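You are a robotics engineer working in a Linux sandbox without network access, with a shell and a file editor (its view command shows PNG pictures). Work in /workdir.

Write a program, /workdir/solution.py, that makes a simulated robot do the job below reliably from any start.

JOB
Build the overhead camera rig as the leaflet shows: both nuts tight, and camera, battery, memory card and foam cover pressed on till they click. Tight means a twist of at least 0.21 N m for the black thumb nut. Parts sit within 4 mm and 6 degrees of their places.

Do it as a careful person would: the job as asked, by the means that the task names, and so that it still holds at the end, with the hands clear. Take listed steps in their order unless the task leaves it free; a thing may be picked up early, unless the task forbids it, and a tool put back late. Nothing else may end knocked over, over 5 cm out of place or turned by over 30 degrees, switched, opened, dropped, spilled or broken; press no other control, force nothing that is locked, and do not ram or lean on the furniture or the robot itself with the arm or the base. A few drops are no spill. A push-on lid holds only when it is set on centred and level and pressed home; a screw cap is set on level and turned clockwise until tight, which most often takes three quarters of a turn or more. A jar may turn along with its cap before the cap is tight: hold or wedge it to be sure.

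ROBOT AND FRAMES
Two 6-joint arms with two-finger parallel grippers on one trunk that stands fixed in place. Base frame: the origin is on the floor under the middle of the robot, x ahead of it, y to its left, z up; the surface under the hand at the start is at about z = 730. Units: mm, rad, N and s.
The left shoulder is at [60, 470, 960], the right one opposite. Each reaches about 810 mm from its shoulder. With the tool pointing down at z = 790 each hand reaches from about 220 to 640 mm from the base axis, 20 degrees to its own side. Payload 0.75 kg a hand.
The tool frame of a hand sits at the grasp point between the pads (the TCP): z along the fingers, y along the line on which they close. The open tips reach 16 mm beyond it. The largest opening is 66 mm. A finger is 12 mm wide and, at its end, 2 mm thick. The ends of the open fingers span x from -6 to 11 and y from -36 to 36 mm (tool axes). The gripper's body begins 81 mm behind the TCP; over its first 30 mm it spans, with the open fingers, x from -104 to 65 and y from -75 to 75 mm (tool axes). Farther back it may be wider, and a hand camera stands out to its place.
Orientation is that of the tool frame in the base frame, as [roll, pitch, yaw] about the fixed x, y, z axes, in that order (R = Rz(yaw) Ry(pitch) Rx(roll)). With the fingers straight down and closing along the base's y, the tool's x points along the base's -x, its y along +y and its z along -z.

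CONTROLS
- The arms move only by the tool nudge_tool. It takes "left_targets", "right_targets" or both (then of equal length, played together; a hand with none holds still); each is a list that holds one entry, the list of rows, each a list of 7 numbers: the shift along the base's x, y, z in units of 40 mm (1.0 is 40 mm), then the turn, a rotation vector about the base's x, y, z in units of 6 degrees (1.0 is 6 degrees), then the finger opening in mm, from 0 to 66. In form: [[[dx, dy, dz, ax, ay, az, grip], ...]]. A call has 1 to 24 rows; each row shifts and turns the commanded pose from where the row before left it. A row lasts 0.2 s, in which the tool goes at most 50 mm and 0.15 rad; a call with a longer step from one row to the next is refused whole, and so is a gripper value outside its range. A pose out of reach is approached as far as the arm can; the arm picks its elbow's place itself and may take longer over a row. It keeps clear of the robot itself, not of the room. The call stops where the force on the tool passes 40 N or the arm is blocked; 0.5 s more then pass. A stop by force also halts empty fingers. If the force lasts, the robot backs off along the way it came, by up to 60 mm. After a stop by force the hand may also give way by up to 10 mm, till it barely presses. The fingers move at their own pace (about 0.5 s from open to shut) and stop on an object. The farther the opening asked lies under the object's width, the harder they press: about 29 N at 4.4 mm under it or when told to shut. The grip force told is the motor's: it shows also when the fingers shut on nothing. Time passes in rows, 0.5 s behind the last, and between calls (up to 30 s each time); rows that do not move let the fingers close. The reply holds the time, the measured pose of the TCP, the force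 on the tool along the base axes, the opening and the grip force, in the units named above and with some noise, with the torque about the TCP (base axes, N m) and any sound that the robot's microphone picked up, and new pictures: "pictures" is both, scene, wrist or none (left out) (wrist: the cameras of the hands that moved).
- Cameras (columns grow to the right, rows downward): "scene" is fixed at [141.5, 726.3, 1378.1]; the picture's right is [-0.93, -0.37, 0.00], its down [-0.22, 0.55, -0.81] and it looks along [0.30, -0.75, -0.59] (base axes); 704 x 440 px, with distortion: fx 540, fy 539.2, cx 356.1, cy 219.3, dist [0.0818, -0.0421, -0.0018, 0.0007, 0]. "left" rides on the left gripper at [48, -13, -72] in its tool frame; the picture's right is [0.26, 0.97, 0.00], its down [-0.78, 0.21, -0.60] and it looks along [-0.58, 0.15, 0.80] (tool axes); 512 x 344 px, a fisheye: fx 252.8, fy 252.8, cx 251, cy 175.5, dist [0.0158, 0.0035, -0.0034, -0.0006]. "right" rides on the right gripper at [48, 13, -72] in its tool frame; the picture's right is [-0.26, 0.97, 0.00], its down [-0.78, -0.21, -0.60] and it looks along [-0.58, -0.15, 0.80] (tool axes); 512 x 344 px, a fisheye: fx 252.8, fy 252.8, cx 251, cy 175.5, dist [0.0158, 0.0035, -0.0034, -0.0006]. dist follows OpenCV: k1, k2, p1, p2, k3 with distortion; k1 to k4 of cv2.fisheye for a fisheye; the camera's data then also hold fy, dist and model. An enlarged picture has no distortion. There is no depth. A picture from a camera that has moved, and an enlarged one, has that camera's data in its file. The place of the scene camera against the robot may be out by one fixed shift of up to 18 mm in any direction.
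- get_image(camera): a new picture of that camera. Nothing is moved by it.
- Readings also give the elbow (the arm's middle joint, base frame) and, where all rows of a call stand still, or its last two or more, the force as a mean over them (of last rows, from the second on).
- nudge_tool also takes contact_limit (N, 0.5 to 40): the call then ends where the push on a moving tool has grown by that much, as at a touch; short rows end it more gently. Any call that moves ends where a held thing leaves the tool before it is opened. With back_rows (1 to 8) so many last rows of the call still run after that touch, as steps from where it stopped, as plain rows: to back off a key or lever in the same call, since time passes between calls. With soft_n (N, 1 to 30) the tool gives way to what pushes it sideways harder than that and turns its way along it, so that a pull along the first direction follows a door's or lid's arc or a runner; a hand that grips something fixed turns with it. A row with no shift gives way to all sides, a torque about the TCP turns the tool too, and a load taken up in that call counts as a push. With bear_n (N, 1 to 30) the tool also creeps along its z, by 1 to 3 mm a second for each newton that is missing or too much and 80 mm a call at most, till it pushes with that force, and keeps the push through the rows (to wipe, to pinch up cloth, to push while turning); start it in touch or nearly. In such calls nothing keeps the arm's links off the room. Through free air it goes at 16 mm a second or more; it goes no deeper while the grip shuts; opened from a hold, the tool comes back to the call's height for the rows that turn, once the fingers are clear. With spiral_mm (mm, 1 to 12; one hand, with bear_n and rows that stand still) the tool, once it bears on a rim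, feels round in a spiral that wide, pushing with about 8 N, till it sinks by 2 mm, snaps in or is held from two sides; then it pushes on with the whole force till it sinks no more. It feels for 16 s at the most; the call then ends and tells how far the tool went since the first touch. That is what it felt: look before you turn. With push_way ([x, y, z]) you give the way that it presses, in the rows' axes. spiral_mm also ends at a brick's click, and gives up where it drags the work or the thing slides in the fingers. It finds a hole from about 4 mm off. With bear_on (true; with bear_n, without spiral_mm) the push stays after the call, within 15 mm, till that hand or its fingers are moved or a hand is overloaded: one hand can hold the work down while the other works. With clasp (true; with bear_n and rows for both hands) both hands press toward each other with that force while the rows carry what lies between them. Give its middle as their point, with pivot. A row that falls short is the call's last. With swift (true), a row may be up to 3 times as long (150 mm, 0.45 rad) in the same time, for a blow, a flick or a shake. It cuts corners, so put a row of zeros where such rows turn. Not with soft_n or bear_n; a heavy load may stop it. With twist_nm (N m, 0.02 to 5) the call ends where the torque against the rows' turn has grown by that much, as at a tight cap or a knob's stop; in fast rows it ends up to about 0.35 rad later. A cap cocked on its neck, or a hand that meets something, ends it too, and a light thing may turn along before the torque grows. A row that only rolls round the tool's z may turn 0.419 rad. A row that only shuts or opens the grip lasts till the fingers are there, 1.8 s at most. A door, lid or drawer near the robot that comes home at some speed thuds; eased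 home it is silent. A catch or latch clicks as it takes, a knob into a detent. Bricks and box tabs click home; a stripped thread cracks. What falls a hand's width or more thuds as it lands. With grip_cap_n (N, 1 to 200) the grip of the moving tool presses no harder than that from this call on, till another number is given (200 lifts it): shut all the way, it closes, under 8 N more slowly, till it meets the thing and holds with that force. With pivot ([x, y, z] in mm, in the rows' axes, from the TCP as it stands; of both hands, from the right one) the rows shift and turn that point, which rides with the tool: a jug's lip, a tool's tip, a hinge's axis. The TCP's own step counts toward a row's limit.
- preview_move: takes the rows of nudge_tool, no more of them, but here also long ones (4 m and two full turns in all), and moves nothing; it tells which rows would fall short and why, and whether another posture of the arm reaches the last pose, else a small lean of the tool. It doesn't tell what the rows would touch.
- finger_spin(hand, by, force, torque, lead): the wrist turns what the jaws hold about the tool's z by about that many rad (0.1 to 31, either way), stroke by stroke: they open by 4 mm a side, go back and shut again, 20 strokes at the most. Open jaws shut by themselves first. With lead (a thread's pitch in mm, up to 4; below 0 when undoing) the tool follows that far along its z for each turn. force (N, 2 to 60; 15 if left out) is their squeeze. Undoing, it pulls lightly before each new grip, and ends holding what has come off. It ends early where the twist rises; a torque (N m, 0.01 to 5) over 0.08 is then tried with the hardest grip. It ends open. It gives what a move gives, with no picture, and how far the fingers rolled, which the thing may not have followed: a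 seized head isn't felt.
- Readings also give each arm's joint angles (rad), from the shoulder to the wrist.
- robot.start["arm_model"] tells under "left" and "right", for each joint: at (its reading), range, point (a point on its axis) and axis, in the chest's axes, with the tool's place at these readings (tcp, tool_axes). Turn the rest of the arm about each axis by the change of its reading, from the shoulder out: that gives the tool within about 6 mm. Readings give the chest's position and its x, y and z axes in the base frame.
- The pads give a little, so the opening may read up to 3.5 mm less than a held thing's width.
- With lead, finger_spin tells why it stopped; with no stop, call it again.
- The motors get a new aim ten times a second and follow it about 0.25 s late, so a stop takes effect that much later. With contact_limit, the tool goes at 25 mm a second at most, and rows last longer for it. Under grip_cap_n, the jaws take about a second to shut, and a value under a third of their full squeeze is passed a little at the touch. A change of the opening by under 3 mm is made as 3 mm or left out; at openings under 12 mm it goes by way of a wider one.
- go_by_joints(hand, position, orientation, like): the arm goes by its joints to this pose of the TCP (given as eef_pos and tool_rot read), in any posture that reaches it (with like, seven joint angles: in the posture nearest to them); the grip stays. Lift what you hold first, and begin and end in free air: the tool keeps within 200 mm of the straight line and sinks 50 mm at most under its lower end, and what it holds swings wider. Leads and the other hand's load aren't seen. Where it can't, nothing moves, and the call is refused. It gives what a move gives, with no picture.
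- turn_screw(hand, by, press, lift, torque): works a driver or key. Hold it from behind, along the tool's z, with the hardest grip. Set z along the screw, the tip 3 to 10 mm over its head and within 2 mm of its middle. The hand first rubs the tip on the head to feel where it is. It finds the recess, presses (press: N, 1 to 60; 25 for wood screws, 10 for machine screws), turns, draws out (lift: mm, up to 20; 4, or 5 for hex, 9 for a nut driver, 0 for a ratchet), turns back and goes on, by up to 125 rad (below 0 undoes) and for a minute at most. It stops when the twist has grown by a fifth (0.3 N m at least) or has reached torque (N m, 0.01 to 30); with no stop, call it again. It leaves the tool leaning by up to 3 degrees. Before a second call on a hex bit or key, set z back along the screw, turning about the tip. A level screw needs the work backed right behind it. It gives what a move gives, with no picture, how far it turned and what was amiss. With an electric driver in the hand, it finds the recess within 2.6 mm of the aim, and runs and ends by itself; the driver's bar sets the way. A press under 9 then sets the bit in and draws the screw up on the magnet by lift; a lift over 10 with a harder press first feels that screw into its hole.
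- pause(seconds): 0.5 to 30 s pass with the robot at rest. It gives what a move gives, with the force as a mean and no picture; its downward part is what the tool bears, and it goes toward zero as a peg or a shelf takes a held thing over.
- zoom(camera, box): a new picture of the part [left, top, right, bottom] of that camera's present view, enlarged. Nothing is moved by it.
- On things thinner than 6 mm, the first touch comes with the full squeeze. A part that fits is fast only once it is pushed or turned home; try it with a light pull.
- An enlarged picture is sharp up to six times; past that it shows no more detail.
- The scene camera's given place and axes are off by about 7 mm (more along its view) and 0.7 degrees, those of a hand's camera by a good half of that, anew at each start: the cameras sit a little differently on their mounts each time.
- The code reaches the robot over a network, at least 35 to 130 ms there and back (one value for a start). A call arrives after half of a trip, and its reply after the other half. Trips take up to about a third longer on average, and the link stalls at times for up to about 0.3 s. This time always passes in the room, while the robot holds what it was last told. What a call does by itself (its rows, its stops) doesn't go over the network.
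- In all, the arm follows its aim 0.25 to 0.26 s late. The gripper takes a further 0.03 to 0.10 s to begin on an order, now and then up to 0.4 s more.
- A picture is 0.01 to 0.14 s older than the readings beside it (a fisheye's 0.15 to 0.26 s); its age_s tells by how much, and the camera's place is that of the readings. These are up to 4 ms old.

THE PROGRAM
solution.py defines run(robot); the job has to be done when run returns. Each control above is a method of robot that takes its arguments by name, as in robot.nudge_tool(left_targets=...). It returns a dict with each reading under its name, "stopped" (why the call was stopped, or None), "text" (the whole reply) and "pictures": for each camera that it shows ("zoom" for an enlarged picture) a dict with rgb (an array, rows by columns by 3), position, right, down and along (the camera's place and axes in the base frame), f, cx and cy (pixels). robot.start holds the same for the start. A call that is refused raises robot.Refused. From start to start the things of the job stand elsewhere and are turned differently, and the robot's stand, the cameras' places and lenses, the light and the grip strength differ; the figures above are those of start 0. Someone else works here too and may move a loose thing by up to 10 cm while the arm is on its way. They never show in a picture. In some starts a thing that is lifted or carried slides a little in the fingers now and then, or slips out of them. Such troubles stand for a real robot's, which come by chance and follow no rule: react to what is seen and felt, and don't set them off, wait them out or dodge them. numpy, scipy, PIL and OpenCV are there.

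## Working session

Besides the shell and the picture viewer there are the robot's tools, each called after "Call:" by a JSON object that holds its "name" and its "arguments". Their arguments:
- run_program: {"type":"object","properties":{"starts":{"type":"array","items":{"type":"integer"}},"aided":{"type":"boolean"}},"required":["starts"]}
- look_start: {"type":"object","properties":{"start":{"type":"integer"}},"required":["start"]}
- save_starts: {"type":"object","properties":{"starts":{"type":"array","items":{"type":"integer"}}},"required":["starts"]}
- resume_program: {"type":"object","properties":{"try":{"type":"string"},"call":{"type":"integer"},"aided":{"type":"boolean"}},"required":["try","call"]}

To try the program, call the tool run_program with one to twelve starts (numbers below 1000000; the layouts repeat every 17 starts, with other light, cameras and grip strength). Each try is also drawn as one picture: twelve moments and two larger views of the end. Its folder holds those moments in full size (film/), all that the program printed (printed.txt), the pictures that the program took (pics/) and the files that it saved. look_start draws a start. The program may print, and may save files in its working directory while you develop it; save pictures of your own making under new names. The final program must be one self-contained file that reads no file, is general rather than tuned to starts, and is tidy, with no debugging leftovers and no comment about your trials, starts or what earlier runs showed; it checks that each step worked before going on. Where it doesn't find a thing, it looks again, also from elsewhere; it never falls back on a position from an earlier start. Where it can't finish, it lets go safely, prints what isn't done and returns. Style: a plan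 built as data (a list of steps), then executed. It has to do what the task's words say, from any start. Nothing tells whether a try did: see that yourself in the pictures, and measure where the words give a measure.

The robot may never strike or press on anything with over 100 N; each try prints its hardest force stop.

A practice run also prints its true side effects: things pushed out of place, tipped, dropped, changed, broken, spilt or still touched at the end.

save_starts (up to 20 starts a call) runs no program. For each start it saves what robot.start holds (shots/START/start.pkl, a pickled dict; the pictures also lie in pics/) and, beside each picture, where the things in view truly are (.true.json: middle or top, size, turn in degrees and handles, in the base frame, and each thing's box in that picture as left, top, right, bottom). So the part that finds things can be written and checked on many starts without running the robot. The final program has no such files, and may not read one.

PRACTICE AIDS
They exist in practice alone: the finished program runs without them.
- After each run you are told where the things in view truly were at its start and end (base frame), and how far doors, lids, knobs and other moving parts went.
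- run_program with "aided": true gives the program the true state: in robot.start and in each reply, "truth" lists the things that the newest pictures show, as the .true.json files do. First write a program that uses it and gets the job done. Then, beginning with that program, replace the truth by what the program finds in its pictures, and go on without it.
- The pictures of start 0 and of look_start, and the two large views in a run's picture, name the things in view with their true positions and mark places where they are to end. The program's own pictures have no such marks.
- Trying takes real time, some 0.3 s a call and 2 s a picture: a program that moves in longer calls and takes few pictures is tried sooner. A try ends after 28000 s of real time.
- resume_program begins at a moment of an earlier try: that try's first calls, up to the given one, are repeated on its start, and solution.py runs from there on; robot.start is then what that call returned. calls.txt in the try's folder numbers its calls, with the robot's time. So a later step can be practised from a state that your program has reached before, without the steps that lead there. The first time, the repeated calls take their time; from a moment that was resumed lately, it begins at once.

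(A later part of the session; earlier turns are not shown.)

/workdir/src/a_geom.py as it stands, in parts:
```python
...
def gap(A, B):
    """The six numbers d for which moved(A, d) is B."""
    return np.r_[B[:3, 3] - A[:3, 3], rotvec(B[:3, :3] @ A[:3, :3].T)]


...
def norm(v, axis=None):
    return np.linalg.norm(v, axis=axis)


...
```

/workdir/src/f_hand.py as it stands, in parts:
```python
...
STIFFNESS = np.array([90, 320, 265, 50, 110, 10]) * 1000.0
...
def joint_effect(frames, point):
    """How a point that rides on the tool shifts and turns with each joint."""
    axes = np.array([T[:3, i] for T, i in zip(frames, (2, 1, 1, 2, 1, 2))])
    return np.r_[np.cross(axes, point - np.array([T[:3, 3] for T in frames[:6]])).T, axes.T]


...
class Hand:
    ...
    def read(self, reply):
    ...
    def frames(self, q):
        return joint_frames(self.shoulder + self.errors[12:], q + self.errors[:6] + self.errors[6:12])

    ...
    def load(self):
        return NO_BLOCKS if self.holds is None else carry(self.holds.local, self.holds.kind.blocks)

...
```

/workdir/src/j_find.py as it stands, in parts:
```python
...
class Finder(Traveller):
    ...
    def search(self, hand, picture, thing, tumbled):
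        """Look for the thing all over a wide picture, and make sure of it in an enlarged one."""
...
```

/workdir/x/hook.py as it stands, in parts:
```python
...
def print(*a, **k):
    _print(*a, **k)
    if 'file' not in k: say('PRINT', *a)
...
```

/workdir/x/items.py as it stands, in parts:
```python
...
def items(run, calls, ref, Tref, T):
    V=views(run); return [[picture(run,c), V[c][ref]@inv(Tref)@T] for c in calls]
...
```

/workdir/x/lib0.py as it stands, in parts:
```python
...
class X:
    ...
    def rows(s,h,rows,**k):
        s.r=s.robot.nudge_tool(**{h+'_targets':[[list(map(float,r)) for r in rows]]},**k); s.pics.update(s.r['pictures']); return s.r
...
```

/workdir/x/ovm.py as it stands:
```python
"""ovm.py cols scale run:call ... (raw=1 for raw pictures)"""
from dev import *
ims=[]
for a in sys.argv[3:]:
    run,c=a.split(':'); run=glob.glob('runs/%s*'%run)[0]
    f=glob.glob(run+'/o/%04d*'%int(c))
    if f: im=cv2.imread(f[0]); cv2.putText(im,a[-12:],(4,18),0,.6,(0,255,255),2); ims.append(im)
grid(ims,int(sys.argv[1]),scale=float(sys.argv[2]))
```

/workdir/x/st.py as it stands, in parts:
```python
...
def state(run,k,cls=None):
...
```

```bash
cd /workdir && grep -n "foam" runs/049_start148/log.txt | head -12 | cut -c1-200; ./py x/ovm.py 4 0.62 049_start148:1035 049_start148:1037 049_start148:1041 049_start148:1044 049_start148:1045 049_start148:1047 049_start148:1053 049_start148:1075
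```

```text
27:  25.9 #23   scan left missing ['light panel', 'lens', 'sleeve', 'foam cover', 'nut']
29:  35.2 #25     judge foam cover wide 0.72/0.70 0.63/0.55 0.53/0.56 0.51/0.55 [ 449. -428.  753.]
30:  35.2 #26     judge foam cover close 0.56/0.54 0.52/0.50 0.52/0.50 0.40/0.46 [ 449. -428.  753.]
1164:1475.3 #1033 STEP 20 foam cover cpu 137
1165:1475.3 #1033   pick foam cover at [ 459.4 -443.2  745.9]: right tilt 30 at [ 0.  0. 18.] w33 cost 0.7
1167:1480.3 #1035     look r foam cover 0.46 (4.9,0.7)
1169:1481.4 #1037     look r foam cover 0.45 (0.4,0.1)
1178:1493.4 #1046     look r foam cover 0.49 (1.0,0.5); microphone 0.85 (0.4,0.5); camera 0.83 (0.7,0.2); right nut 0.60 (0.6,0.1); battery 0.85 (0.7,0.2)
1179:1493.4 #1047     look l foam cover 0.51 (0.3,0.3); microphone 0.72 (0.7,0.2); bridge 0.90 (0.3,0.1); camera 0.76 (0.1,0.1); right nut 0.73 (0.1,0.0); battery 0.80 (0.1,0.1)
1182:1495.2 #1049     look r foam cover 0.49 (0.2,0.1); microphone 0.84 (0.8,0.3); bridge 0.84 (0.5,0.1); camera 0.85 (0.3,0.1); right nut 0.64 (0.3,0.0); battery 0.80 (0.2,0.0)
1186:1496.6 #1052     look r foam cover 0.50 (0.1,0.1); microphone 0.86 (0.5,0.1); bridge 0.85 (0.1,0.0); camera 0.84 (0.2,0.0); right nut 0.68 (0.0,0.0); battery 0.80 (0.1,0.0)
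1187:1496.6 #1053     look l !foam cover 0.42 (0.7,0.0); microphone 0.72 (0.1,0.2); bridge 0.92 (0.1,0.0); camera 0.75 (0.0,0.0); right nut 0.76 (0.1,0.0); battery 0.88 (0.1,0.0)
```

View /workdir/v/m1.png

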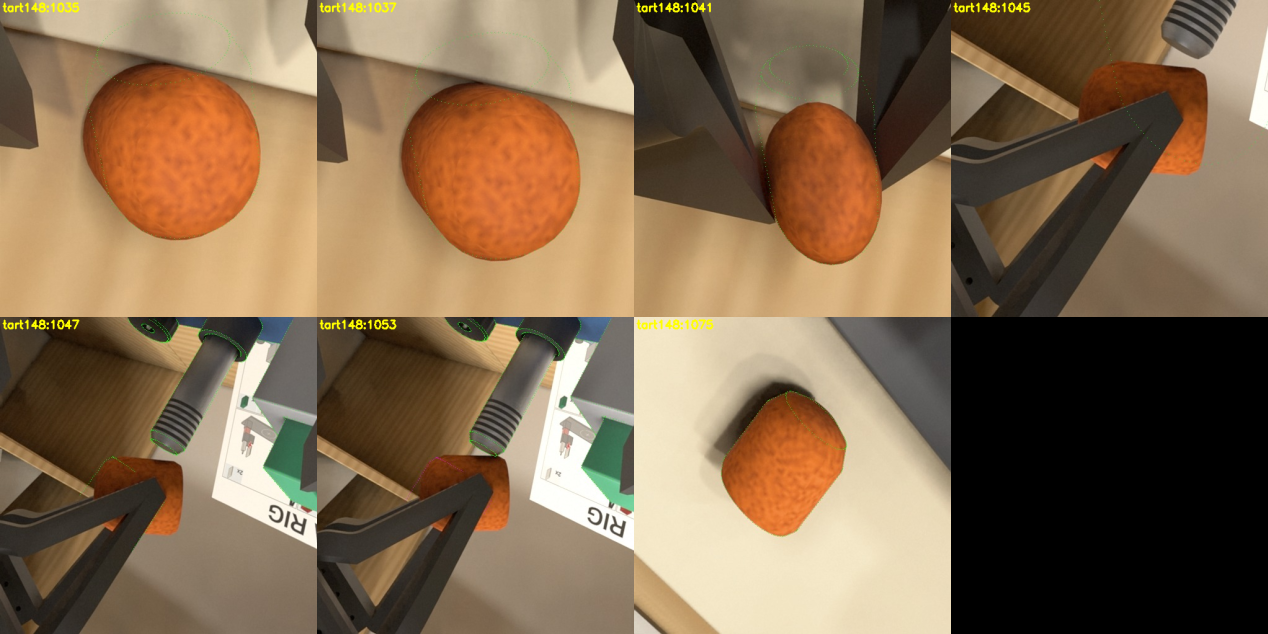

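```bash
cd /workdir && ./py x/ovm.py 4 0.62 049_start148:25 049_start148:26 049_start149:910 049_start149:914; ls runs/049_start149/pics | head -3; ls runs/049_start149/pics | wc -l; cat x/cal.py | head -20
```

```text
000_left.json
000_left.png
000_right.json
890
"""replay of the survey's wide pictures of a run; zooms are cut from the wide picture unless a logged one covers the box"""
exec(open('x/st.py').read())
import functools
@functools.cache
def files(d): return dict(zip([int(l.split()[0]) for l in open(d+'/calls.txt') if l.split()[-1]=='zoom'],sorted(glob.glob(d+'/pics/*_zoom.png'),key=lambda f:int(f.split('/')[-1].split('_')[0]))))
def view_of(d,n):
    f=files(d)[n]; v=json.load(open(f[:-3]+'json')); v['rgb']=cv2.imread(f)[...,::-1].copy(); return v
class Replay:
    Refused=KeyError
    def __init__(s,d,cls):
        s.d=d; s.w=state(d,0,cls); s.w.robot=s; s.R=pickle.load(open(d+'/rows.pkl','rb'))
    def zoom(s,camera,box):
        h=getattr(s.w,camera); f,m,_=h.optics; b=np.array(box,float)
        if b[2]-b[0]>=339 or s.n<5: return {'pictures':{'zoom':view_of(s.d,s.n)}}
        c=np.array([[b[0],b[1]],[b[2],b[3]],[b[0],b[3]],[b[2],b[1]]])-m; r=norm(c,1)[:,None]; xy=np.tan(r/f)*c/r
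        best=view_of(s.d,s.n)
        for n in s.more:
            v=view_of(s.d,n); p=xy*v['f']+(v['cx'],v['cy'])
            if norm((p.min(0)+p.max(0))/2-256)<70 and np.ptp(p,axis=0).max()<680: best=v
        return {'pictures':{'zoom':best}}
```

View /workdir/v/m1.png

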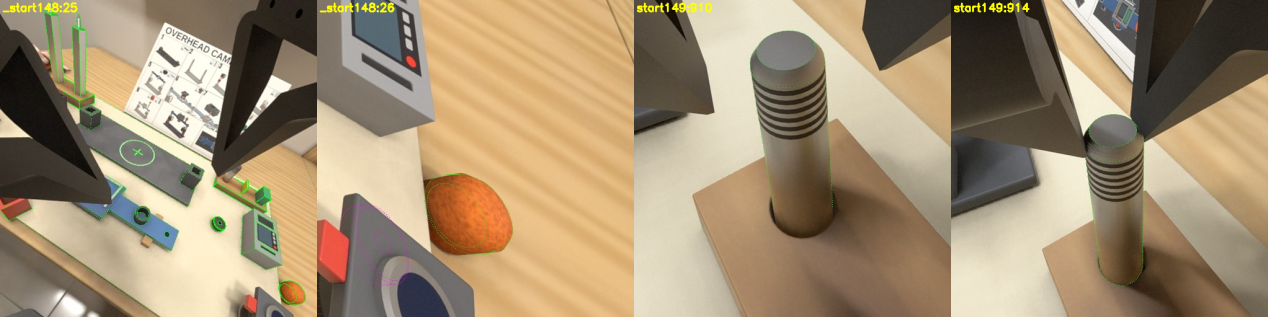

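```bash
cd /workdir && cat > x/t_sc.py <<'EOF'
"""fit scores at the two inspections of each pick, and slides seen after the lift"""
import glob,re,collections,numpy as np
S=collections.defaultdict(list); slides=[]
for f in sorted(glob.glob('runs/04[4689]_*/log.txt')):
    L=open(f).read().splitlines()
    for i,l in enumerate(L):
        m=re.search(r'  pick (.+?) at \[',l)
        if m:
            name=m.group(1); sc=[]
            for l2 in L[i+1:i+14]:
                if 'PRINT' in l2 or ' pick ' in l2: break
                m2=re.search(r'look [lr] !?%s ([\d.]+)'%name,l2)
                if m2: sc.append(float(m2.group(1)))
                m3=re.search(r'hold [lr] open.*moved \[(.*?)\] \[(.*?)\]',l2)
                if m3:
                    d=np.array(m3.group(2).split(),float); a=np.array(m3.group(1).split(),float)
                    if np.linalg.norm(d)>6 or np.linalg.norm(a)>10: slides.append((f[5:17],l2.split()[1],name,a,d))
                    break
            if sc: S[name].append((sc[0],sc[-1],f[5:17],l.split()[1]))
for n,v in S.items():
    a=np.array([x[0] for x in v]); print(n,len(v),np.percentile(a,[2,5,10,50]).round(2),[(x[0],x[1],x[2][-3:],x[3]) for x in sorted(v) if x[0]<0.6][:9])
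for s in slides: print(*s)
EOF
./py x/t_sc.py
```

```text
post 90 [0.74 0.74 0.76 0.85] []
sleeve 127 [0.77 0.78 0.8  0.86] []
light panel 151 [0.6  0.63 0.67 0.83] [(0.48, 0.46, '111', '#303'), (0.58, 0.56, '110', '#310'), (0.59, 0.57, '104', '#239')]
diffuser 84 [0.7  0.73 0.77 0.85] []
bridge 42 [0.61 0.71 0.73 0.81] [(0.58, 0.61, '133', '#522')]
nut 106 [0.65 0.68 0.7  0.78] []
lens 41 [0.62 0.63 0.65 0.77] []
camera 51 [0.66 0.68 0.69 0.74] []
memory card 35 [0.61 0.69 0.71 0.8 ] [(0.46, 0.51, '142', '#1591')]
battery 36 [0.83 0.88 0.89 0.94] []
microphone 35 [0.77 0.77 0.77 0.79] []
foam cover 38 [0.48 0.49 0.76 0.88] [(0.46, 0.45, '148', '#1033'), (0.49, 0.5, '131', '#975'), (0.49, 0.51, '132', '#888')]
044_start104 #370 light panel [ -0.1 -29.4  -0. ] [ 1.   0.2 -3.5]
044_start104 #415 light panel [ -0.5 -14.5   0. ] [-1.1  0.1 -2.2]
044_start111 #329 light panel [ 0.1 12.4 -0.1] [-0.   0.2  1.7]
044_start111 #389 light panel [ 0.1 29.   0.1] [-1.9  0.3  4. ]
048_start132 #898 foam cover [ 0.1 12.5  0.2] [ 0.4  2.9 -2.3]
048_start134 #218 sleeve [-0.1  0.2  0.3] [ 2.   0.2 15.5]
048_start135 #158 sleeve [ 0.2  0.8 -0.1] [ 1.   0.2 19.1]
048_start135 #562 bridge [-0.  -0.9  0.2] [-0.2 -8.5 -0.6]
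049_start142 #750 camera [-0.   0.2  0. ] [ 0.1 -1.9 19.8]
049_start148 #68 post [ 1.3 -2.6  0.8] [ 7.7  0.  38.4]
049_start149 #914 microphone [-0.9 -0.6  0.4] [ 0.2  0.8 25.6]
```

```bash
cd /workdir && awk '/STEP 16/{f=1} /STEP 17/{f=0} f' runs/049_start142/log.txt | grep -v "drive\|  go \|glide\|lead\|push\|  look\|watch" | cut -c1-150 | head -90
```

```text
1113.5 #741 STEP 16 camera cpu 97
1113.5 #741   pick camera at [ 477.6 -355.3  742.1]: right tilt -30 at [ 0.  -7.  29.5] w56 cost 0.4
1125.9 #748     shut 55.8 (w 56) force 32.5
1127.3 #750     hold r open 55.5 0.38 0.39 0.84 0.84 0.84 0.84 0.84 0.84 0.84 moved [-0.   0.2  0. ] [ 0.1 -1.9 19.8]
1127.3 #750   insert right tilt -30 at [ 0.1 -8.7 48.3] w56 cost 0.5
1131.1 #751   REPLY stopped in row 10 (right hand): the held thing left the tool; the commanded pose is now the measured one ['heard: thud']
1131.9 #752 PRINT trouble: stopped in row 10 (right hand): the held thing left the tool; the commanded pose is now the measured one
1136.3 #756     judge camera wide 0.54/0.86L 0.51/0.82L 0.43/0.72L 0.41/0.71L [ 530. -165.  782.]
1136.3 #757     judge camera close 0.45/0.85L 0.44/0.84L 0.39/0.78L 0.35/0.73L [ 530. -159.  786.]
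1136.3 #757   scan right missing ['camera']
1143.9 #759     judge camera wide 0.70/0.88 0.70/0.87 0.56/0.88L 0.55/0.87L [ 498. -377.  763.]
1143.9 #760     judge camera close 0.57/0.74 0.57/0.74 0.57/0.73 0.57/0.73 [ 498. -376.  762.]
1143.9 #760   scan right missing []
1143.9 #760   pick camera at [ 497.9 -376.2  783.6]: right tilt -135 at [  0.  -21.4  13.3] w56 cost 0.9
1160.7 #770     shut 55.8 (w 56) force 33.6
1162.1 #772     hold r open 55.8 0.68 0.66 0.66 0.67 0.72 moved [ 0.2  0.2 -0. ] [ 0.2 -0.7  0.6]
1162.1 #772   hand_over camera at [ 498.3 -375.9  808.7]: right tilt -135 at [  0.2 -21.6  14.1] w56 cost 0.6 -> left tilt 53 at [-0.  22.5 29.9] w56 
1179.2 #778     hold r open 55.8 0.75 0.76 0.76 0.88 moved [-0.2  0.   0.1] [ 0.3 -0.5  0. ]
1188.6 #784     shut 56.0 (w 56) force 33.0
1191.5 #787     hold l open 56.0 0.88 0.88 0.88 0.88 0.88 moved [-0.  -0.7 -0. ] [-0.1 -0.3  0.2]
1191.5 #787   insert left tilt 52 at [-0.1 22.9 29.7] w56 cost 0.4
1202.5 #793     hold l open 56.0 0.83 0.83 0.83 0.83 0.89 0.65 0.64 0.64 0.64 0.63 moved [0.1 0.7 0.1] [0.1 0.6 0.4]
1207.0 #802    slide from 10.6 error [0.49 0.33]
1207.0 #802    lowest -3.0
1208.6 #804    slid True to 2.7 error [0.66 0.33]
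1222.2 #814    pressed False to -0.1 error [1.21 1.04]
1223.2 #817     hold l open 56.0 0.82 0.82 0.82 0.82 0.81 0.82 0.84 0.82 0.86 0.84 moved [ 1.1 -1.6 -0.9] [0.  0.  0.2]
1227.8 #826    slide from 9.6 error [0.15 0.16]
1227.8 #826    lowest -3.0
1229.4 #828    slid True to 2.4 error [0.34 0.2 ]
1243.1 #838    pressed False to -0.3 error [1.77 1.53]
1244.1 #841     hold l open 56.0 0.91 0.91 0.91 0.91 0.91 0.60 0.59 0.59 0.61 0.60 moved [-0.4 -0.9  0.3] [ 0.1 -0.3 -0.2]
1250.9 #853    slide from 8.8 error [0.39 0.24]
1250.9 #853    lowest -3.0
1251.7 #854    slid True to 5.4 error [0.75 0.2 ]
1265.3 #864    pressed False to 1.2 error [2.41 2.12]
1266.3 #867     hold l open 56.0 0.84 0.72 0.66 0.72 0.72 0.66 0.66 0.66 0.68 0.78 0.77 0.90 0.77 0.82 0.84 0.80 0.84 0.92 moved [ 0.5 -4.7 -0.4] [ 0.
1275.7 #877 PRINT trouble: the lens is not as it was thought to be
1275.7 #878     hold l open 56.0 0.68 0.68 0.68 0.67 0.76 0.67 0.67 0.66 0.75 moved [-0.2 -0.1  0.2] [ 0.   0.1 -0. ]
1275.7 #878   insert left tilt 45 at [-0.1 22.3 29.7] w56 cost 0.7
1281.7 #882     hold l open 56.0 0.65 0.74 0.74 0.66 0.66 0.56 0.57 0.57 0.56 0.57 moved [-0.3 -0.   0.6] [ 0.  -0.5  0.6]
1288.8 #894    slide from 14.5 error [0.41 0.21]
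1288.8 #894    lowest -3.0
1292.5 #897    slid True to 5.1 error [0.77 0.7 ]
1306.4 #907    pressed False to 0.1 error [1.82 1.78]
1307.4 #910     hold l open 56.0 0.71 0.67 0.74 0.67 0.54 0.79 0.75 0.79 0.55 0.62 0.63 0.63 0.63 0.63 moved [ 0.1 -2.1 -0.1] [-0.  -0.7  0.6]
1311.5 #918    slide from 20.0 error [0.42 0.7 ]
1311.5 #918    lowest -3.0
1317.2 #923    slid True to 2.5 error [0.96 0.79]
1330.8 #933    pressed False to -0.0 error [1.7  1.79]
1331.8 #936     hold l open 56.0 0.51 0.51 0.51 0.51 0.74 0.57 0.59 0.57 0.59 0.57 moved [-0.4 -1.8 -0.1] [0.2 0.  0.3]
1336.3 #945    slide from 7.1 error [0.76 0.54]
1336.3 #945    lowest -3.0
1337.0 #946    slid True to 2.5 error [1.42 0.1 ]
1350.6 #956    pressed False to -0.1 error [1.78 1.67]
1351.6 #959     hold l open 56.0 0.50 0.50 0.50 0.50 0.50 0.57 0.58 0.58 0.58 0.58 moved [ 0.  -1.7 -0.2] [ 0.1 -0.3  0.2]
1355.0 #967    slide from 15.8 error [0.34 0.35]
1355.0 #967    lowest -3.0
1356.9 #969    slid True to 5.1 error [0.33 0.23]
1370.6 #979    pressed False to 1.7 error [1.57 1.44]
1371.7 #982     hold l open 56.0 0.56 0.56 0.56 0.56 0.55 0.59 0.59 0.59 0.57 0.59 moved [ 0.  -2.2  0.4] [-0.  -0.2  0.3]
1377.2 #992    slide from 7.2 error [0.36 0.42]
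1377.2 #992    lowest -3.0
1377.9 #993    slid True to 4.4 error [0.47 0.49]
1391.7 #1003    pressed False to -1.8 error [9.39 2.1 ]
1392.7 #1004 PRINT trouble: the camera does not go in
1392.7 #1005     hold l open 56.0 0.34 0.31 0.54 0.41 0.77 0.54 0.54 0.53 0.37 moved [ -0.2 -11.1  -0.5] [-0.1 -1.6 -1. ]
1392.7 #1005   set_down camera at [493.3 -39.4 993.9]: left tilt 26 at [-0.2 20.  28.8] w56 cost 0.2
1401.4 #1009     hold l open 55.8 0.50 0.50 0.50 0.50 0.41 moved [-0.3  3.6  0.1] [0.1 0.3 0.1]
1407.6 #1014   pick camera at [476.6 303.  741.3]: left tilt 53 at [-0.   6.5 37.9] w56 cost 0.7
1410.1 #1016 PRINT trouble: the camera lies otherwise than it seemed to
1410.1 #1016   pick camera at [476.8 302.8 741. ]: left tilt 0 at [ 0.  -2.3 32. ] w56 cost 0.2
1422.7 #1023     shut 56.0 (w 56) force 33.3
1424.1 #1025     hold l open 56.0 0.74 0.74 0.74 0.74 0.74 moved [0.2 0.2 0.1] [-0.1 -0.4 -0. ]
1424.1 #1025   set_down camera at [477.5 303.9 765.2]: left tilt 0 at [-0.1 -1.7 33.2] w56 cost 0.1
1427.1 #1027     hold l open 56.0 0.75 0.75 0.75 0.73 0.73 moved [ 0.  -0.7  0.1] [-0.  -0.3  0.1]
1433.9 #1032   pick camera at [478.7 303.7 741.2]: left tilt 53 at [-0.   6.5 37.9] w56 cost 1.4
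1442.0 #1038     shut 55.8 (w 56) force 33.1
1443.3 #1040     hold l open 55.8 0.92 0.92 0.92 0.90 0.92 moved [-0.1  0.3  0.2] [-0.   0.1 -0.5]
1443.3 #1040   insert left tilt 53 at [-0.   6.7 36.9] w56 cost 0.5
1450.7 #1044     hold l open 55.8 0.90 0.91 0.91 0.93 0.73 0.89 0.89 0.89 0.89 0.89 moved [ 0.1 -0.3 -0.1] [0.  0.6 0.5]
1455.0 #1053    slide from 6.9 error [0.21 0.46]
1455.0 #1053    lowest -3.0
1455.8 #1054    slid True to 5.5 error [1.49 0.41]
1469.6 #1064    pressed False to 3.9 error [2.59 4.27]
1470.6 #1067     hold l open 56.0 0.87 0.86 0.86 0.83 0.80 0.94 0.93 0.93 0.94 0.94 moved [-0.1 -1.6 -0.1] [ 0.1 -0.2 -0.1]
1474.2 #1075    slide from 17.6 error [0.18 0.6 ]
1474.2 #1075    lowest -3.0
1477.6 #1079    slid True to 5.5 error [0.35 0.39]
1491.2 #1089    pressed False to 4.2 error [1.18 3.92]
```

```bash
cd /workdir && for s in 142 149 151; do grep -B7 "PRINT trouble: the lens is not" runs/049_start$s/log.txt | cut -c1-170; echo; done; awk '$2=="#68"{f=1} f' runs/049_start148/log.txt | head -4 | cut -c1-150;  grep -B8 "PRINT trouble: the post is not" runs/049_start148/log.txt | cut -c1-170
```

```text
1269.8 #871     look l camera 0.69 (0.1,0.1); bridge 0.66 (1.6,0.2)
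1269.8 #872     look r camera 0.53 (0.5,0.1); lens 0.57 (0.1,0.2); bridge 0.70 (0.1,0.0)
1269.8 #872    watch h 11.2 error [2.51 0.42]
1271.2 #873     glide l err [-0.5 -0.4  0.3 -0.  -0.2  0. ] F [ 1.4 -0.2 -1.9]
1271.2 #874     look l camera 0.69 (0.0,0.0)
1271.2 #875     look r !camera 0.43 (1.2,0.4); !lens 0.41 (0.7,0.1); bridge 0.73 (0.1,0.1)
1275.7 #876     drive r 16 err [ 0.2 -0.8  0.3]
1275.7 #877 PRINT trouble: the lens is not as it was thought to be

1184.8 #784     look r camera 0.79 (1.6,0.2)
1184.8 #785     look l camera 0.78 (0.3,0.1); lens 0.46 (1.1,0.6); bridge 0.63 (0.4,0.1)
1184.8 #785    watch h 16.1 error [4.32 0.62]
1187.2 #786     glide r err [-2.1  0.   3.   0.2 -0.3  0. ] F [-4.5 -2.8 -5. ]
1187.2 #787     look r camera 0.78 (0.1,0.1)
1187.2 #788     look l camera 0.72 (0.1,0.0); !lens 0.45 (0.3,0.2); bridge 0.61 (0.1,0.0)
1190.2 #789     drive l 9 err [ 0.  -0.2 -1.8]
1190.2 #790 PRINT trouble: the lens is not as it was thought to be

1119.1 #757   insert right tilt -37 at [ 0.2 -8.6 28.9] w56 cost 0.3
1125.2 #758     drive r 22 err [2.9 1.  5.8]
1126.4 #759     drive l 2 err [ 2.   1.  -1.6]
1126.4 #761     hold r open 55.7 0.82 0.82 0.82 0.82 0.82 0.94 0.94 0.94 0.94 0.94 moved [ 0.1 -0.8 -0.2] [-0.1  0.2 -0.6]
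1126.4 #762     look r camera 0.82 (0.2,0.1)
1126.4 #763     look l camera 0.92 (0.1,0.0); !lens 0.43 (0.5,1.2); bridge 0.68 (0.1,0.1)
1130.4 #764     drive l 9 err [-0.9 -0.8 -1.7]
1130.4 #765 PRINT trouble: the lens is not as it was thought to be

  89.8 #68     hold l open 18.2 0.49 0.00 0.85 0.67 0.60 0.85 0.85 0.85 0.86 moved [ 1.3 -2.6  0.8] [ 7.7  0.  38.4]
  89.8 #68   insert left tilt 72 at [  7.6   0.  156.7] w20 cost 0.2
  93.4 #69     drive l 9 err [-0.9 -0.5 -1.2]
 100.3 #71     drive r 27 err [-1.3  1.8  5.5]
 113.0 #93    seen height 0.3 off [-0.4  0.2  0.3 -0.1 -0.1 -0.1] foot 0.88 (0.8,0.0); post 0.81 (0.4,0.0)
 113.0 #93 STEP 3 right post cpu 21
 113.0 #93   pick post at [640.2 223.9 747.6]: left tilt 30 at [  0.   0. 170.] w20 cost 0.7
 120.2 #95     go l q4 0.17 err [-0.6  2.5 -6.4] dq [0.   0.   0.01 0.   0.   0.  ]
 122.8 #96     drive l 20 err [-0.3  0.9 -0.1]
 129.3 #100     drive l 23 err [-0.9  2.4 -0.4]
 129.3 #101     judge post rack wide 0.82/0.78 0.81/0.78 0.81/0.77 0.32/0.46 [637. 231. 757.]
 129.3 #102     judge post rack close 0.74/0.78 0.74/0.78 0.73/0.76 [637. 230. 757.]
 129.3 #102 PRINT trouble: the post is not where it was
```

```bash
cd /workdir && awk '/STEP 16/{f=1} /STEP 17/{f=0} f' runs/049_start142/log.txt | awk '$1>1491' | grep "PRINT\|pressed\|pick\|insert\|set_down\|hand_over\|lay_aside\|REPLY" | cut -c1-140 | head -70; awk '$1>=1455 && $1<=1471' runs/049_start142/log.txt | cut -c1-150
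```

```text
1491.2 #1089    pressed False to 4.2 error [1.18 3.92]
1514.2 #1114    pressed False to 4.3 error [3.7  4.43]
1535.8 #1138    pressed False to 4.0 error [2.42 4.45]
1556.5 #1162    pressed False to 3.9 error [3.85 4.27]
1557.5 #1163 PRINT trouble: the camera does not go in
1557.5 #1164   set_down camera at [491.7 -34.4 979.6]: left tilt 45 at [ 0.2  5.3 36. ] w56 cost 0.1
1560.6 #1165   REPLY stopped in row 5 (left hand): the arm was blocked; the commanded pose is now the measured one []
1561.4 #1166 PRINT trouble: stopped in row 5 (left hand): the arm was blocked; the commanded pose is now the measured one
1561.4 #1167   insert left tilt 54 at [-0.1  6.7 33.9] w56 cost 0.4
1586.5 #1192    pressed False to 3.3 error [1.34 3.56]
1610.9 #1218    pressed False to 3.6 error [2.81 4.8 ]
1630.4 #1240    pressed False to 3.8 error [1.85 3.63]
1651.2 #1263    pressed False to 3.8 error [2.28 4.21]
1671.4 #1286    pressed False to 3.5 error [1.93 4.58]
1672.4 #1287 PRINT trouble: the camera does not go in
1672.4 #1288   insert left tilt 51 at [ 0.3  6.3 34.2] w56 cost 0.7
1696.1 #1313    pressed False to 3.3 error [2.36 4.62]
1715.9 #1335    pressed False to 2.7 error [3.18 4.57]
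1736.9 #1359    pressed False to 2.5 error [4.28 4.49]
1756.3 #1381    pressed False to 3.5 error [1.46 3.19]
1777.7 #1405    pressed False to 2.5 error [2.81 4.84]
1778.7 #1406 PRINT trouble: the camera does not go in
1778.7 #1407   lay_aside camera
1781.2 #1408   REPLY stopped in row 7 (left hand): the arm was blocked; the commanded pose is now the measured one []
1782.0 #1409 PRINT trouble: stopped in row 7 (left hand): the arm was blocked; the commanded pose is now the measured one
1782.0 #1410   set_down camera at [509.3  31.  960.9]: left tilt 7 at [-0.2 -2.2 37.3] w56 cost 0.1
1794.5 #1417   pick camera at [477.7 267.5 741.1]: left tilt 53 at [-0.   6.5 29.9] w56 cost 1.4
1805.0 #1426   insert left tilt 52 at [-0.1  7.1 30.1] w56 cost 0.4
1833.8 #1452    pressed False to 3.3 error [2.41 4.22]
1854.3 #1476    pressed False to 4.1 error [2.53 4.56]
1877.3 #1502    pressed False to 4.3 error [3.45 4.32]
1897.3 #1525    pressed False to 4.2 error [1.31 3.57]
1917.6 #1548    pressed False to 4.0 error [1.73 3.48]
1918.6 #1549 PRINT trouble: the camera does not go in
1918.6 #1550   set_down camera at [491.9 -34.7 977.1]: left tilt 44 at [ 0.3  6.  29.8] w56 cost 0.2
1931.6 #1557   pick camera at [479.7 231.2 741. ]: left tilt 53 at [-0.   6.5 29.9] w56 cost 0.8
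1940.2 #1565   insert left tilt 52 at [-0.   5.9 30. ] w56 cost 0.4
1962.7 #1586   REPLY None ['heard: snap']
1963.7 #1587    pressed True to 0.4 error [0.91 0.79]
1455.0 #1053     glide l err [ 0.1  0.1 -4.6  0.1  0.3  0.3] F [ 2.1 -1.7 -3. ]
1455.0 #1053    slide from 6.9 error [0.21 0.46]
1455.0 #1053    lowest -3.0
1455.8 #1054     lead1 z 1000.3 err [ 1.2 -0.1  2.1 -0.2 -0.3  0.2] F [ 4.8 -3.   1.3] M [ 0.1  -0.05  0.01]
1455.8 #1054    slid True to 5.5 error [1.49 0.41]
1457.2 #1055     push F [ 5.5 -5.2  4.8] M [ 0.   -0.12 -0.07] at [ 491.4  -28.1 1002.4]
1458.5 #1056     push F [ 2.3 -2.7  6.8] M [-0.09 -0.18 -0.06] at [ 491.1  -28.1 1002.3]
1459.9 #1057     push F [-0.4 -0.2  5.8] M [-0.22 -0.26  0.06] at [ 490.   -27.4 1002.3]
1461.4 #1058     push F [ 0.1 -0.6 10.3] M [-0.29 -0.32  0.01] at [ 489.8  -27.1 1002.1]
1462.8 #1059     push F [-0.1  0.4 13.4] M [-0.37 -0.38  0.03] at [ 489.6  -27.1 1002.1]
1464.2 #1060     push F [ 0.8 -0.6 18.6] M [-0.33 -0.45 -0.01] at [ 489.6  -27.  1001.9]
1465.6 #1061     push F [ 2.  -0.7 23. ] M [-0.38 -0.51  0.03] at [ 489.7  -26.8 1001.4]
1467.0 #1062     push F [ 1.2 -0.6 24.9] M [-0.43 -0.65  0.09] at [ 489.3  -26.6 1001.1]
1468.4 #1063     push F [ 4.3 -3.3 28.8] M [-0.37 -0.57 -0.02] at [ 489.2  -26.6 1000.6]
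1469.6 #1064    pressed False to 3.9 error [2.59 4.27]
1470.6 #1065     glide l err [ 0.8  0.8  5.4 -0.2 -0.5 -0.2] F [-5.3  4.1 -3.5]
1470.6 #1067     hold l open 56.0 0.87 0.86 0.86 0.83 0.80 0.94 0.93 0.93 0.94 0.94 moved [-0.1 -1.6 -0.1] [ 0.1 -0.2 -0.1]
1470.6 #1068     look l camera 0.66 (0.6,0.8)
1470.6 #1069     look r camera 0.93 (0.2,0.1); lens 0.58 (1.1,0.5); bridge 0.73 (1.4,0.1)
1470.6 #1069    watch h 18.5 error [0.56 2.53]
```

```bash
cd /workdir && ./py x/ovm.py 4 0.62 049_start142:760 049_start142:787 049_start142:801 049_start142:1016 049_start142:1051 049_start142:1052 049_start142:1074 049_start149:788
```

```text
(no output)
```

View /workdir/v/m1.png

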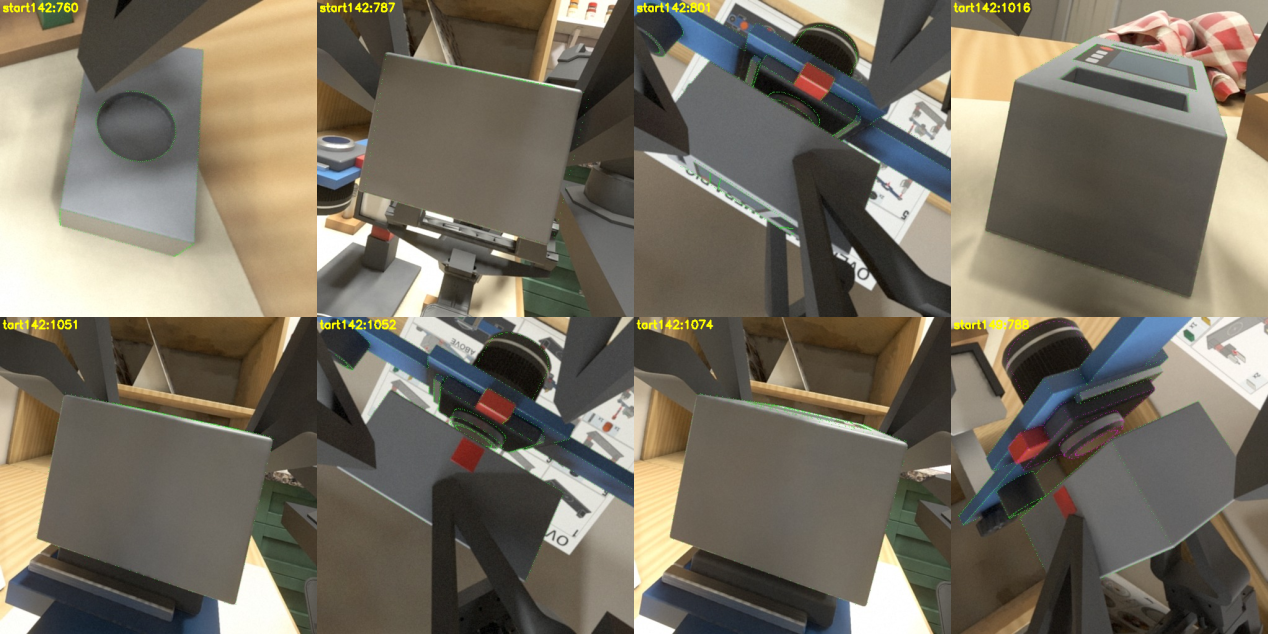

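```bash
cd /workdir && cat > x/t_pr.py <<'EOF'
import glob,re,collections,numpy as np
S=collections.defaultdict(list)
for f in sorted(glob.glob('runs/04[689]_*/log.txt')):
    step=hand=None; n=0
    for l in open(f):
        m=re.search(r'STEP \d+ (.*) cpu',l)
        if m: step=m.group(1)
        m=re.search(r'insert (\w)\w+ tilt (-?\d+)',l)
        if m: hand=m.group(1)+m.group(2)
        if 'slid ' in l: n=0
        if 'push F' in l: n+=1
        m=re.search(r'pressed (\w+) to ([-\d.]+) error \[(.*?)\]',l)
        if m and f[14:17]!='142': S[step].append('%s:%s%s n%d %.1f°'%(f[14:17],hand,'' if m.group(1)=='True' else ' FAIL',n,float(m.group(3).split()[1])))
for k,v in S.items(): print(k,'; '.join(v),'\n')
EOF
./py x/t_pr.py; cat > x/t_pr2.py <<'EOF'
exec(open('x/st.py').read())
R=pickle.load(open('runs/049_start142/rows.pkl','rb'))
w=state('runs/049_start142',16); h=w.left
for r in R:
    if r[1]=='nudge_tool' and 1054<=r[0]<=1064:
        q=np.delete(r[3]['left_joint angles'],2)*h.senses
        if r[0]==1054: q0=q; T0=h.frames(q)[-1]; print(q)
        print(r[0],((q-q0)*1000).round(), (gap(T0,h.frames(q)[-1])*[1,1,1,57,57,57]).round(1), np.round(np.sum(r[2]['left_targets'][0],0)[:6]*[40,40,40,6,6,6],1), r[3].get('left_mean force'))
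print((joint_effect(h.frames(q0),T0[:3,3])[2]*-25/STIFFNESS*1000).round())
EOF
./py x/t_pr2.py
```

```text
camera 112:r46 n7 1.2°; 113:r52 n8 1.4°; 116:r52 n7 0.8°; 117:r-37 n8 1.0°; 120:r-29 n8 0.9°; 121:r52 n6 1.3°; 122:r-37 n7 0.7°; 123:r52 n8 1.5°; 124:r45 n8 1.3°; 125:r-30 n8 1.0°; 126:r-37 n7 0.8°; 128:r46 n8 1.0°; 129:r47 n7 1.8°; 130:r53 n6 0.5°; 131:r45 n7 0.8°; 132:r-30 n8 0.4°; 134:r-37 n7 1.9°; 135:r52 n8 1.6°; 141:r45 n7 1.4°; 143:r-38 n7 0.3°; 144:r45 n8 0.8°; 145:r45 n7 1.0°; 146:r45 n6 1.7°; 147:r52 n4 0.5°; 148:r45 n7 0.9°; 149:r-31 n8 0.5°; 150:r52 n6 0.7°; 151:r-37 n7 0.9°; 152:r54 n7 0.3° 

memory card 112:r68 n2 0.7°; 113:r68 n2 1.2°; 116:r67 n2 0.7°; 117:r62 n4 1.5°; 120:r61 n2 0.7°; 121:r68 n3 0.4°; 122:r62 n2 0.8°; 123:r69 n2 1.1°; 124:r62 n3 0.6°; 125:r62 n1 0.4°; 126:r61 n2 0.6°; 128:r68 n2 1.0°; 129:r68 n2 0.5°; 130:r68 n2 0.5°; 131:r68 n2 0.8°; 132:r62 n2 0.8°; 134:r61 n2 1.1°; 135:r62 n1 0.7°; 141:r61 n2 0.7°; 143:r61 n2 0.4°; 144:r68 n2 0.4°; 145:r69 n2 0.8°; 146:r70 n2 0.7°; 147:r68 n2 0.4°; 148:r68 n3 1.2°; 149:r62 n2 1.1°; 150:r68 n2 0.3°; 151:r61 n2 1.1°; 152:r68 n1 0.5° 

battery 112:r67 n4 0.6°; 113:r68 n3 0.6°; 116:r67 n4 1.0°; 117:r67 n4 0.5°; 120:r-53 n4 0.8°; 121:r61 n3 0.6°; 122:r68 n4 0.6°; 123:r66 n3 0.7°; 124:r68 n4 0.8°; 125:r68 n3 0.5°; 126:r68 n4 0.5°; 128:r69 n4 0.6°; 129:r67 n4 0.8°; 130:r69 n3 0.6°; 131:r70 n3 0.5°; 132:r76 n4 0.7°; 134:r67 n4 0.8°; 135:r-52 n5 0.9°; 141:r68 n4 0.6°; 143:r68 n4 0.5°; 144:r67 n3 0.5°; 145:r68 n4 0.9°; 146:r67 n3 0.7°; 147:r67 n4 0.4°; 148:r67 n4 0.6°; 149:r68 n4 0.8°; 150:r67 n3 0.3°; 151:r68 n4 0.3°; 152:r-53 n4 0.8° 

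foam cover 112:r-45 n3 0.5°; 113:r-91 n2 1.0°; 116:r-45 n2 1.1°; 117:r-43 n3 0.2°; 120:r-47 n2 1.1°; 121:r-38 n4 0.9°; 122:r-45 n2 1.1°; 123:r-46 n2 1.0°; 124:r48 n2 0.9°; 125:r-45 n2 0.6°; 126:r-40 n2 1.3°; 128:r-43 n2 0.6°; 129:r-45 n2 0.9°; 130:r56 n2 0.8°; 131:r54 n2 0.6°; 132:r-40 n2 0.0°; 134:r-42 n2 0.4°; 135:r54 n2 0.3°; 141:r-45 n2 1.1°; 143:r-43 n3 0.5°; 144:r-47 n3 1.0°; 145:r-44 n3 0.8°; 146:r-45 n2 0.8°; 147:r55 n2 0.6°; 148:r29 FAIL n0 4.5°; 150:r-45 n2 0.8°; 151:r-44 n2 1.4°; 152:r-43 n2 0.7° 

[-0.66  0.78  0.81 -0.82  1.09  1.22]
1054 [0. 0. 0. 0. 0. 0.] [0. 0. 0. 0. 0. 0.] [-0.5  0.2  1.6 -0.5 -0.7 -0.1] None
1055 [-1. -7. 14. -4. -6. 20.] [-1.3  0.2 -0.1 -0.1 -0.6 -0.5] [  0.3   2.  -11.6   1.6   0.5  -0.1] [5.52, -5.17, 4.75]
1056 [-1. -7. 14.  3. -6. 20.] [-0.9  0.8 -1.   0.2 -0.9 -0.5] [ 0.7  0.8 -6.7  0.7  0.1 -0. ] [2.26, -2.69, 6.83]
1057 [-3. -7.  9. 10.  3. 20.] [-2.5  0.7 -0.5  0.6 -1.1 -1. ] [-1.2  0.1 -7.7  0.8  0.3 -0.2] [-0.43, -0.2, 5.79]
1058 [-3. -9. 12. 10.  3. 30.] [-2.9  1.  -0.4  0.6 -1.5 -1.4] [-2.4  0.2 -9.7  1.1  0.5 -0.4] [0.1, -0.55, 10.33]
1059 [-3. -7.  9. 14.  7. 30.] [-2.9  1.3 -1.2  0.8 -1.5 -1.5] [-2.1  0.3 -9.1  1.   0.4 -0.4] [-0.14, 0.35, 13.42]
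1060 [-3. -9.  9. 15.  7. 34.] [-2.9  1.5 -0.1  0.8 -1.8 -1.7] [-1.7  1.1 -9.   1.1  0.4 -0.3] [0.75, -0.56, 18.6]
1061 [-3. -9.  9. 21.  7. 35.] [-2.5  2.1 -0.8  1.1 -2.1 -1.7] [-1.4  1.  -8.   0.9  0.4 -0.3] [1.95, -0.71, 23.05]
1062 [-5. -9.  9. 22.  8. 42.] [-3.6  1.4 -1.   1.1 -2.4 -2.1] [-0.1  1.9 -7.6  0.8  0.3 -0.1] [1.18, -0.62, 24.86]
1063 [-5. -9. 11. 26.  8. 49.] [-3.5  1.9 -2.3  1.4 -2.8 -2.4] [-1.   1.5 -7.9  0.9  0.3 -0.2] [4.26, -3.26, 28.83]
1064 [-7. -9.  5. 31. 14. 48.] [-4.6  1.4 -0.9  1.5 -3.  -2.7] [ 7.1 -6.2 73.1 -7.4 -6.  -0.4] None
[ 0. 51. 37. 64. 14. -0.]
```

```bash
cd /workdir && for s in 141 142 147 148; do echo "== $s"; grep -B7 -A1 "REPLY.*left the tool\|trouble: the .* has slipped out\|trouble: the .* has moved in" runs/049_start$s/log.txt | grep "hold\|pick\|insert\|set_down\|hand_over\|REPLY\|shut\|slipped\|moved in\|^--" | cut -c1-150; done 2>&1 | head -70
```

```text
== 141
 592.5 #525     shut 28.1 (w 29) force 33.1
 593.9 #527     hold l open 28.1 0.79 0.79 0.79 0.79 0.77 moved [-0. -0. -0.] [-0.1 -0.6  0. ]
 593.9 #527   insert left tilt -38 at [-0.1  7.9 17.2] w29 cost 0.2
 608.7 #532     hold l open 28.1 0.78 0.82 0.82 0.82 0.81 0.81 0.81 0.81 0.81 0.89 0.89 0.89 0.89 0.89 moved [0.1 1.  0.1] [0.1 2.2 5. ]
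 608.7 #532 PRINT trouble: the nut has moved in the fingers
 608.7 #533     hold l open 28.1 0.81 0.81 0.81 0.82 0.81 moved [-0. -0. -0.] [-0.2  0.4  0.3]
--
 819.6 #627     shut 28.5 (w 29) force 32.6
 821.0 #628     hold r open 28.9  moved [0. 0. 0.] [0. 0. 0.]
 821.0 #628 PRINT trouble: the nut has slipped out
== 142
 332.7 #279     shut 29.2 (w 30) force 32.7
 334.1 #281     hold l open 29.2 0.86 0.86 0.86 0.86 0.87 moved [-0.4 -0.3 -0.2] [ 0.  -0.1  0.1]
 334.1 #281   insert left tilt 45 at [-3.7 -0.1 37.3] w30 cost 0.2
 337.7 #282   REPLY stopped in row 12 (left hand): the held thing left the tool; the commanded pose is now the measured one ['heard: thud']
--
1125.9 #748     shut 55.8 (w 56) force 32.5
1127.3 #750     hold r open 55.5 0.38 0.39 0.84 0.84 0.84 0.84 0.84 0.84 0.84 moved [-0.   0.2  0. ] [ 0.1 -1.9 19.8]
1127.3 #750   insert right tilt -30 at [ 0.1 -8.7 48.3] w56 cost 0.5
1131.1 #751   REPLY stopped in row 10 (right hand): the held thing left the tool; the commanded pose is now the measured one ['heard: thud']
--
1984.3 #1602     hold r open 2.8 0.88 0.89 0.89 0.87 0.88 moved [0.2 0.3 0.3] [-0.  -0.2 -2.9]
1984.3 #1602   insert right tilt 60 at [-1.1 -0.2 34.4] w4 cost 0.7
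2003.6 #1610     hold r open 2.8 0.82 0.82 0.85 0.87 0.86 0.86 0.86 0.87 0.86 0.79 0.80 0.81 0.80 0.82 moved [ 0.  -2.7 -0.1] [-0.2  0.1  5.2]
2003.6 #1610 PRINT trouble: the memory card has moved in the fingers
2003.6 #1611     hold r open 2.8 0.87 0.80 0.80 0.85 0.76 moved [-0.3  0.5  0. ] [ 1.2 -0.  -0.4]
== 147
 197.3 #153     shut 29.0 (w 30) force 33.2
 198.7 #155     hold l open 29.0 0.90 0.90 0.90 0.91 0.78 moved [ 0.2 -0.3 -0. ] [ 0.   0.5 -1.1]
 198.7 #155   insert left tilt 52 at [ 0.   0.2 23.3] w30 cost 0.9
 201.1 #156   REPLY stopped in row 6 (left hand): the held thing left the tool; the commanded pose is now the measured one []
--
 267.2 #212     shut 29.2 (w 30) force 32.8
 268.6 #214     hold r open 29.2 0.87 0.87 0.87 0.87 0.80 moved [0.  0.1 0.2] [ 0.1 -0.3 -0.9]
 268.6 #214   insert right tilt 60 at [ 0.1 -1.8 22.2] w30 cost 0.3
 270.8 #215   REPLY stopped in row 7 (right hand): the held thing left the tool; the commanded pose is now the measured one []
== 148
 386.0 #322     shut 57.2 (w 58) force 32.8
 387.5 #323     hold l open 58.7  moved [0. 0. 0.] [0. 0. 0.]
 387.5 #323 PRINT trouble: the light panel has slipped out
--
 851.9 #636     shut 28.2 (w 29) force 33.4
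 853.2 #638     hold r open 28.2 0.71 0.72 0.72 0.70 0.70 moved [ 0.  -1.2  0. ] [-0.  -0.8 -0.7]
 853.2 #638   insert right tilt -16 at [-0.   4.9 19.8] w29 cost 0.2
 857.0 #639   REPLY stopped in row 12 (right hand): the held thing left the tool; the commanded pose is now the measured one []
--
1506.8 #1062   REPLY stopped in row 1 (right hand): the held thing left the tool; the commanded pose is now the measured one ['heard: thud']
1510.0 #1065     hold r open 19.8  moved [0. 0. 0.] [0. 0. 0.]
1510.0 #1065 PRINT trouble: the foam cover has slipped out
```

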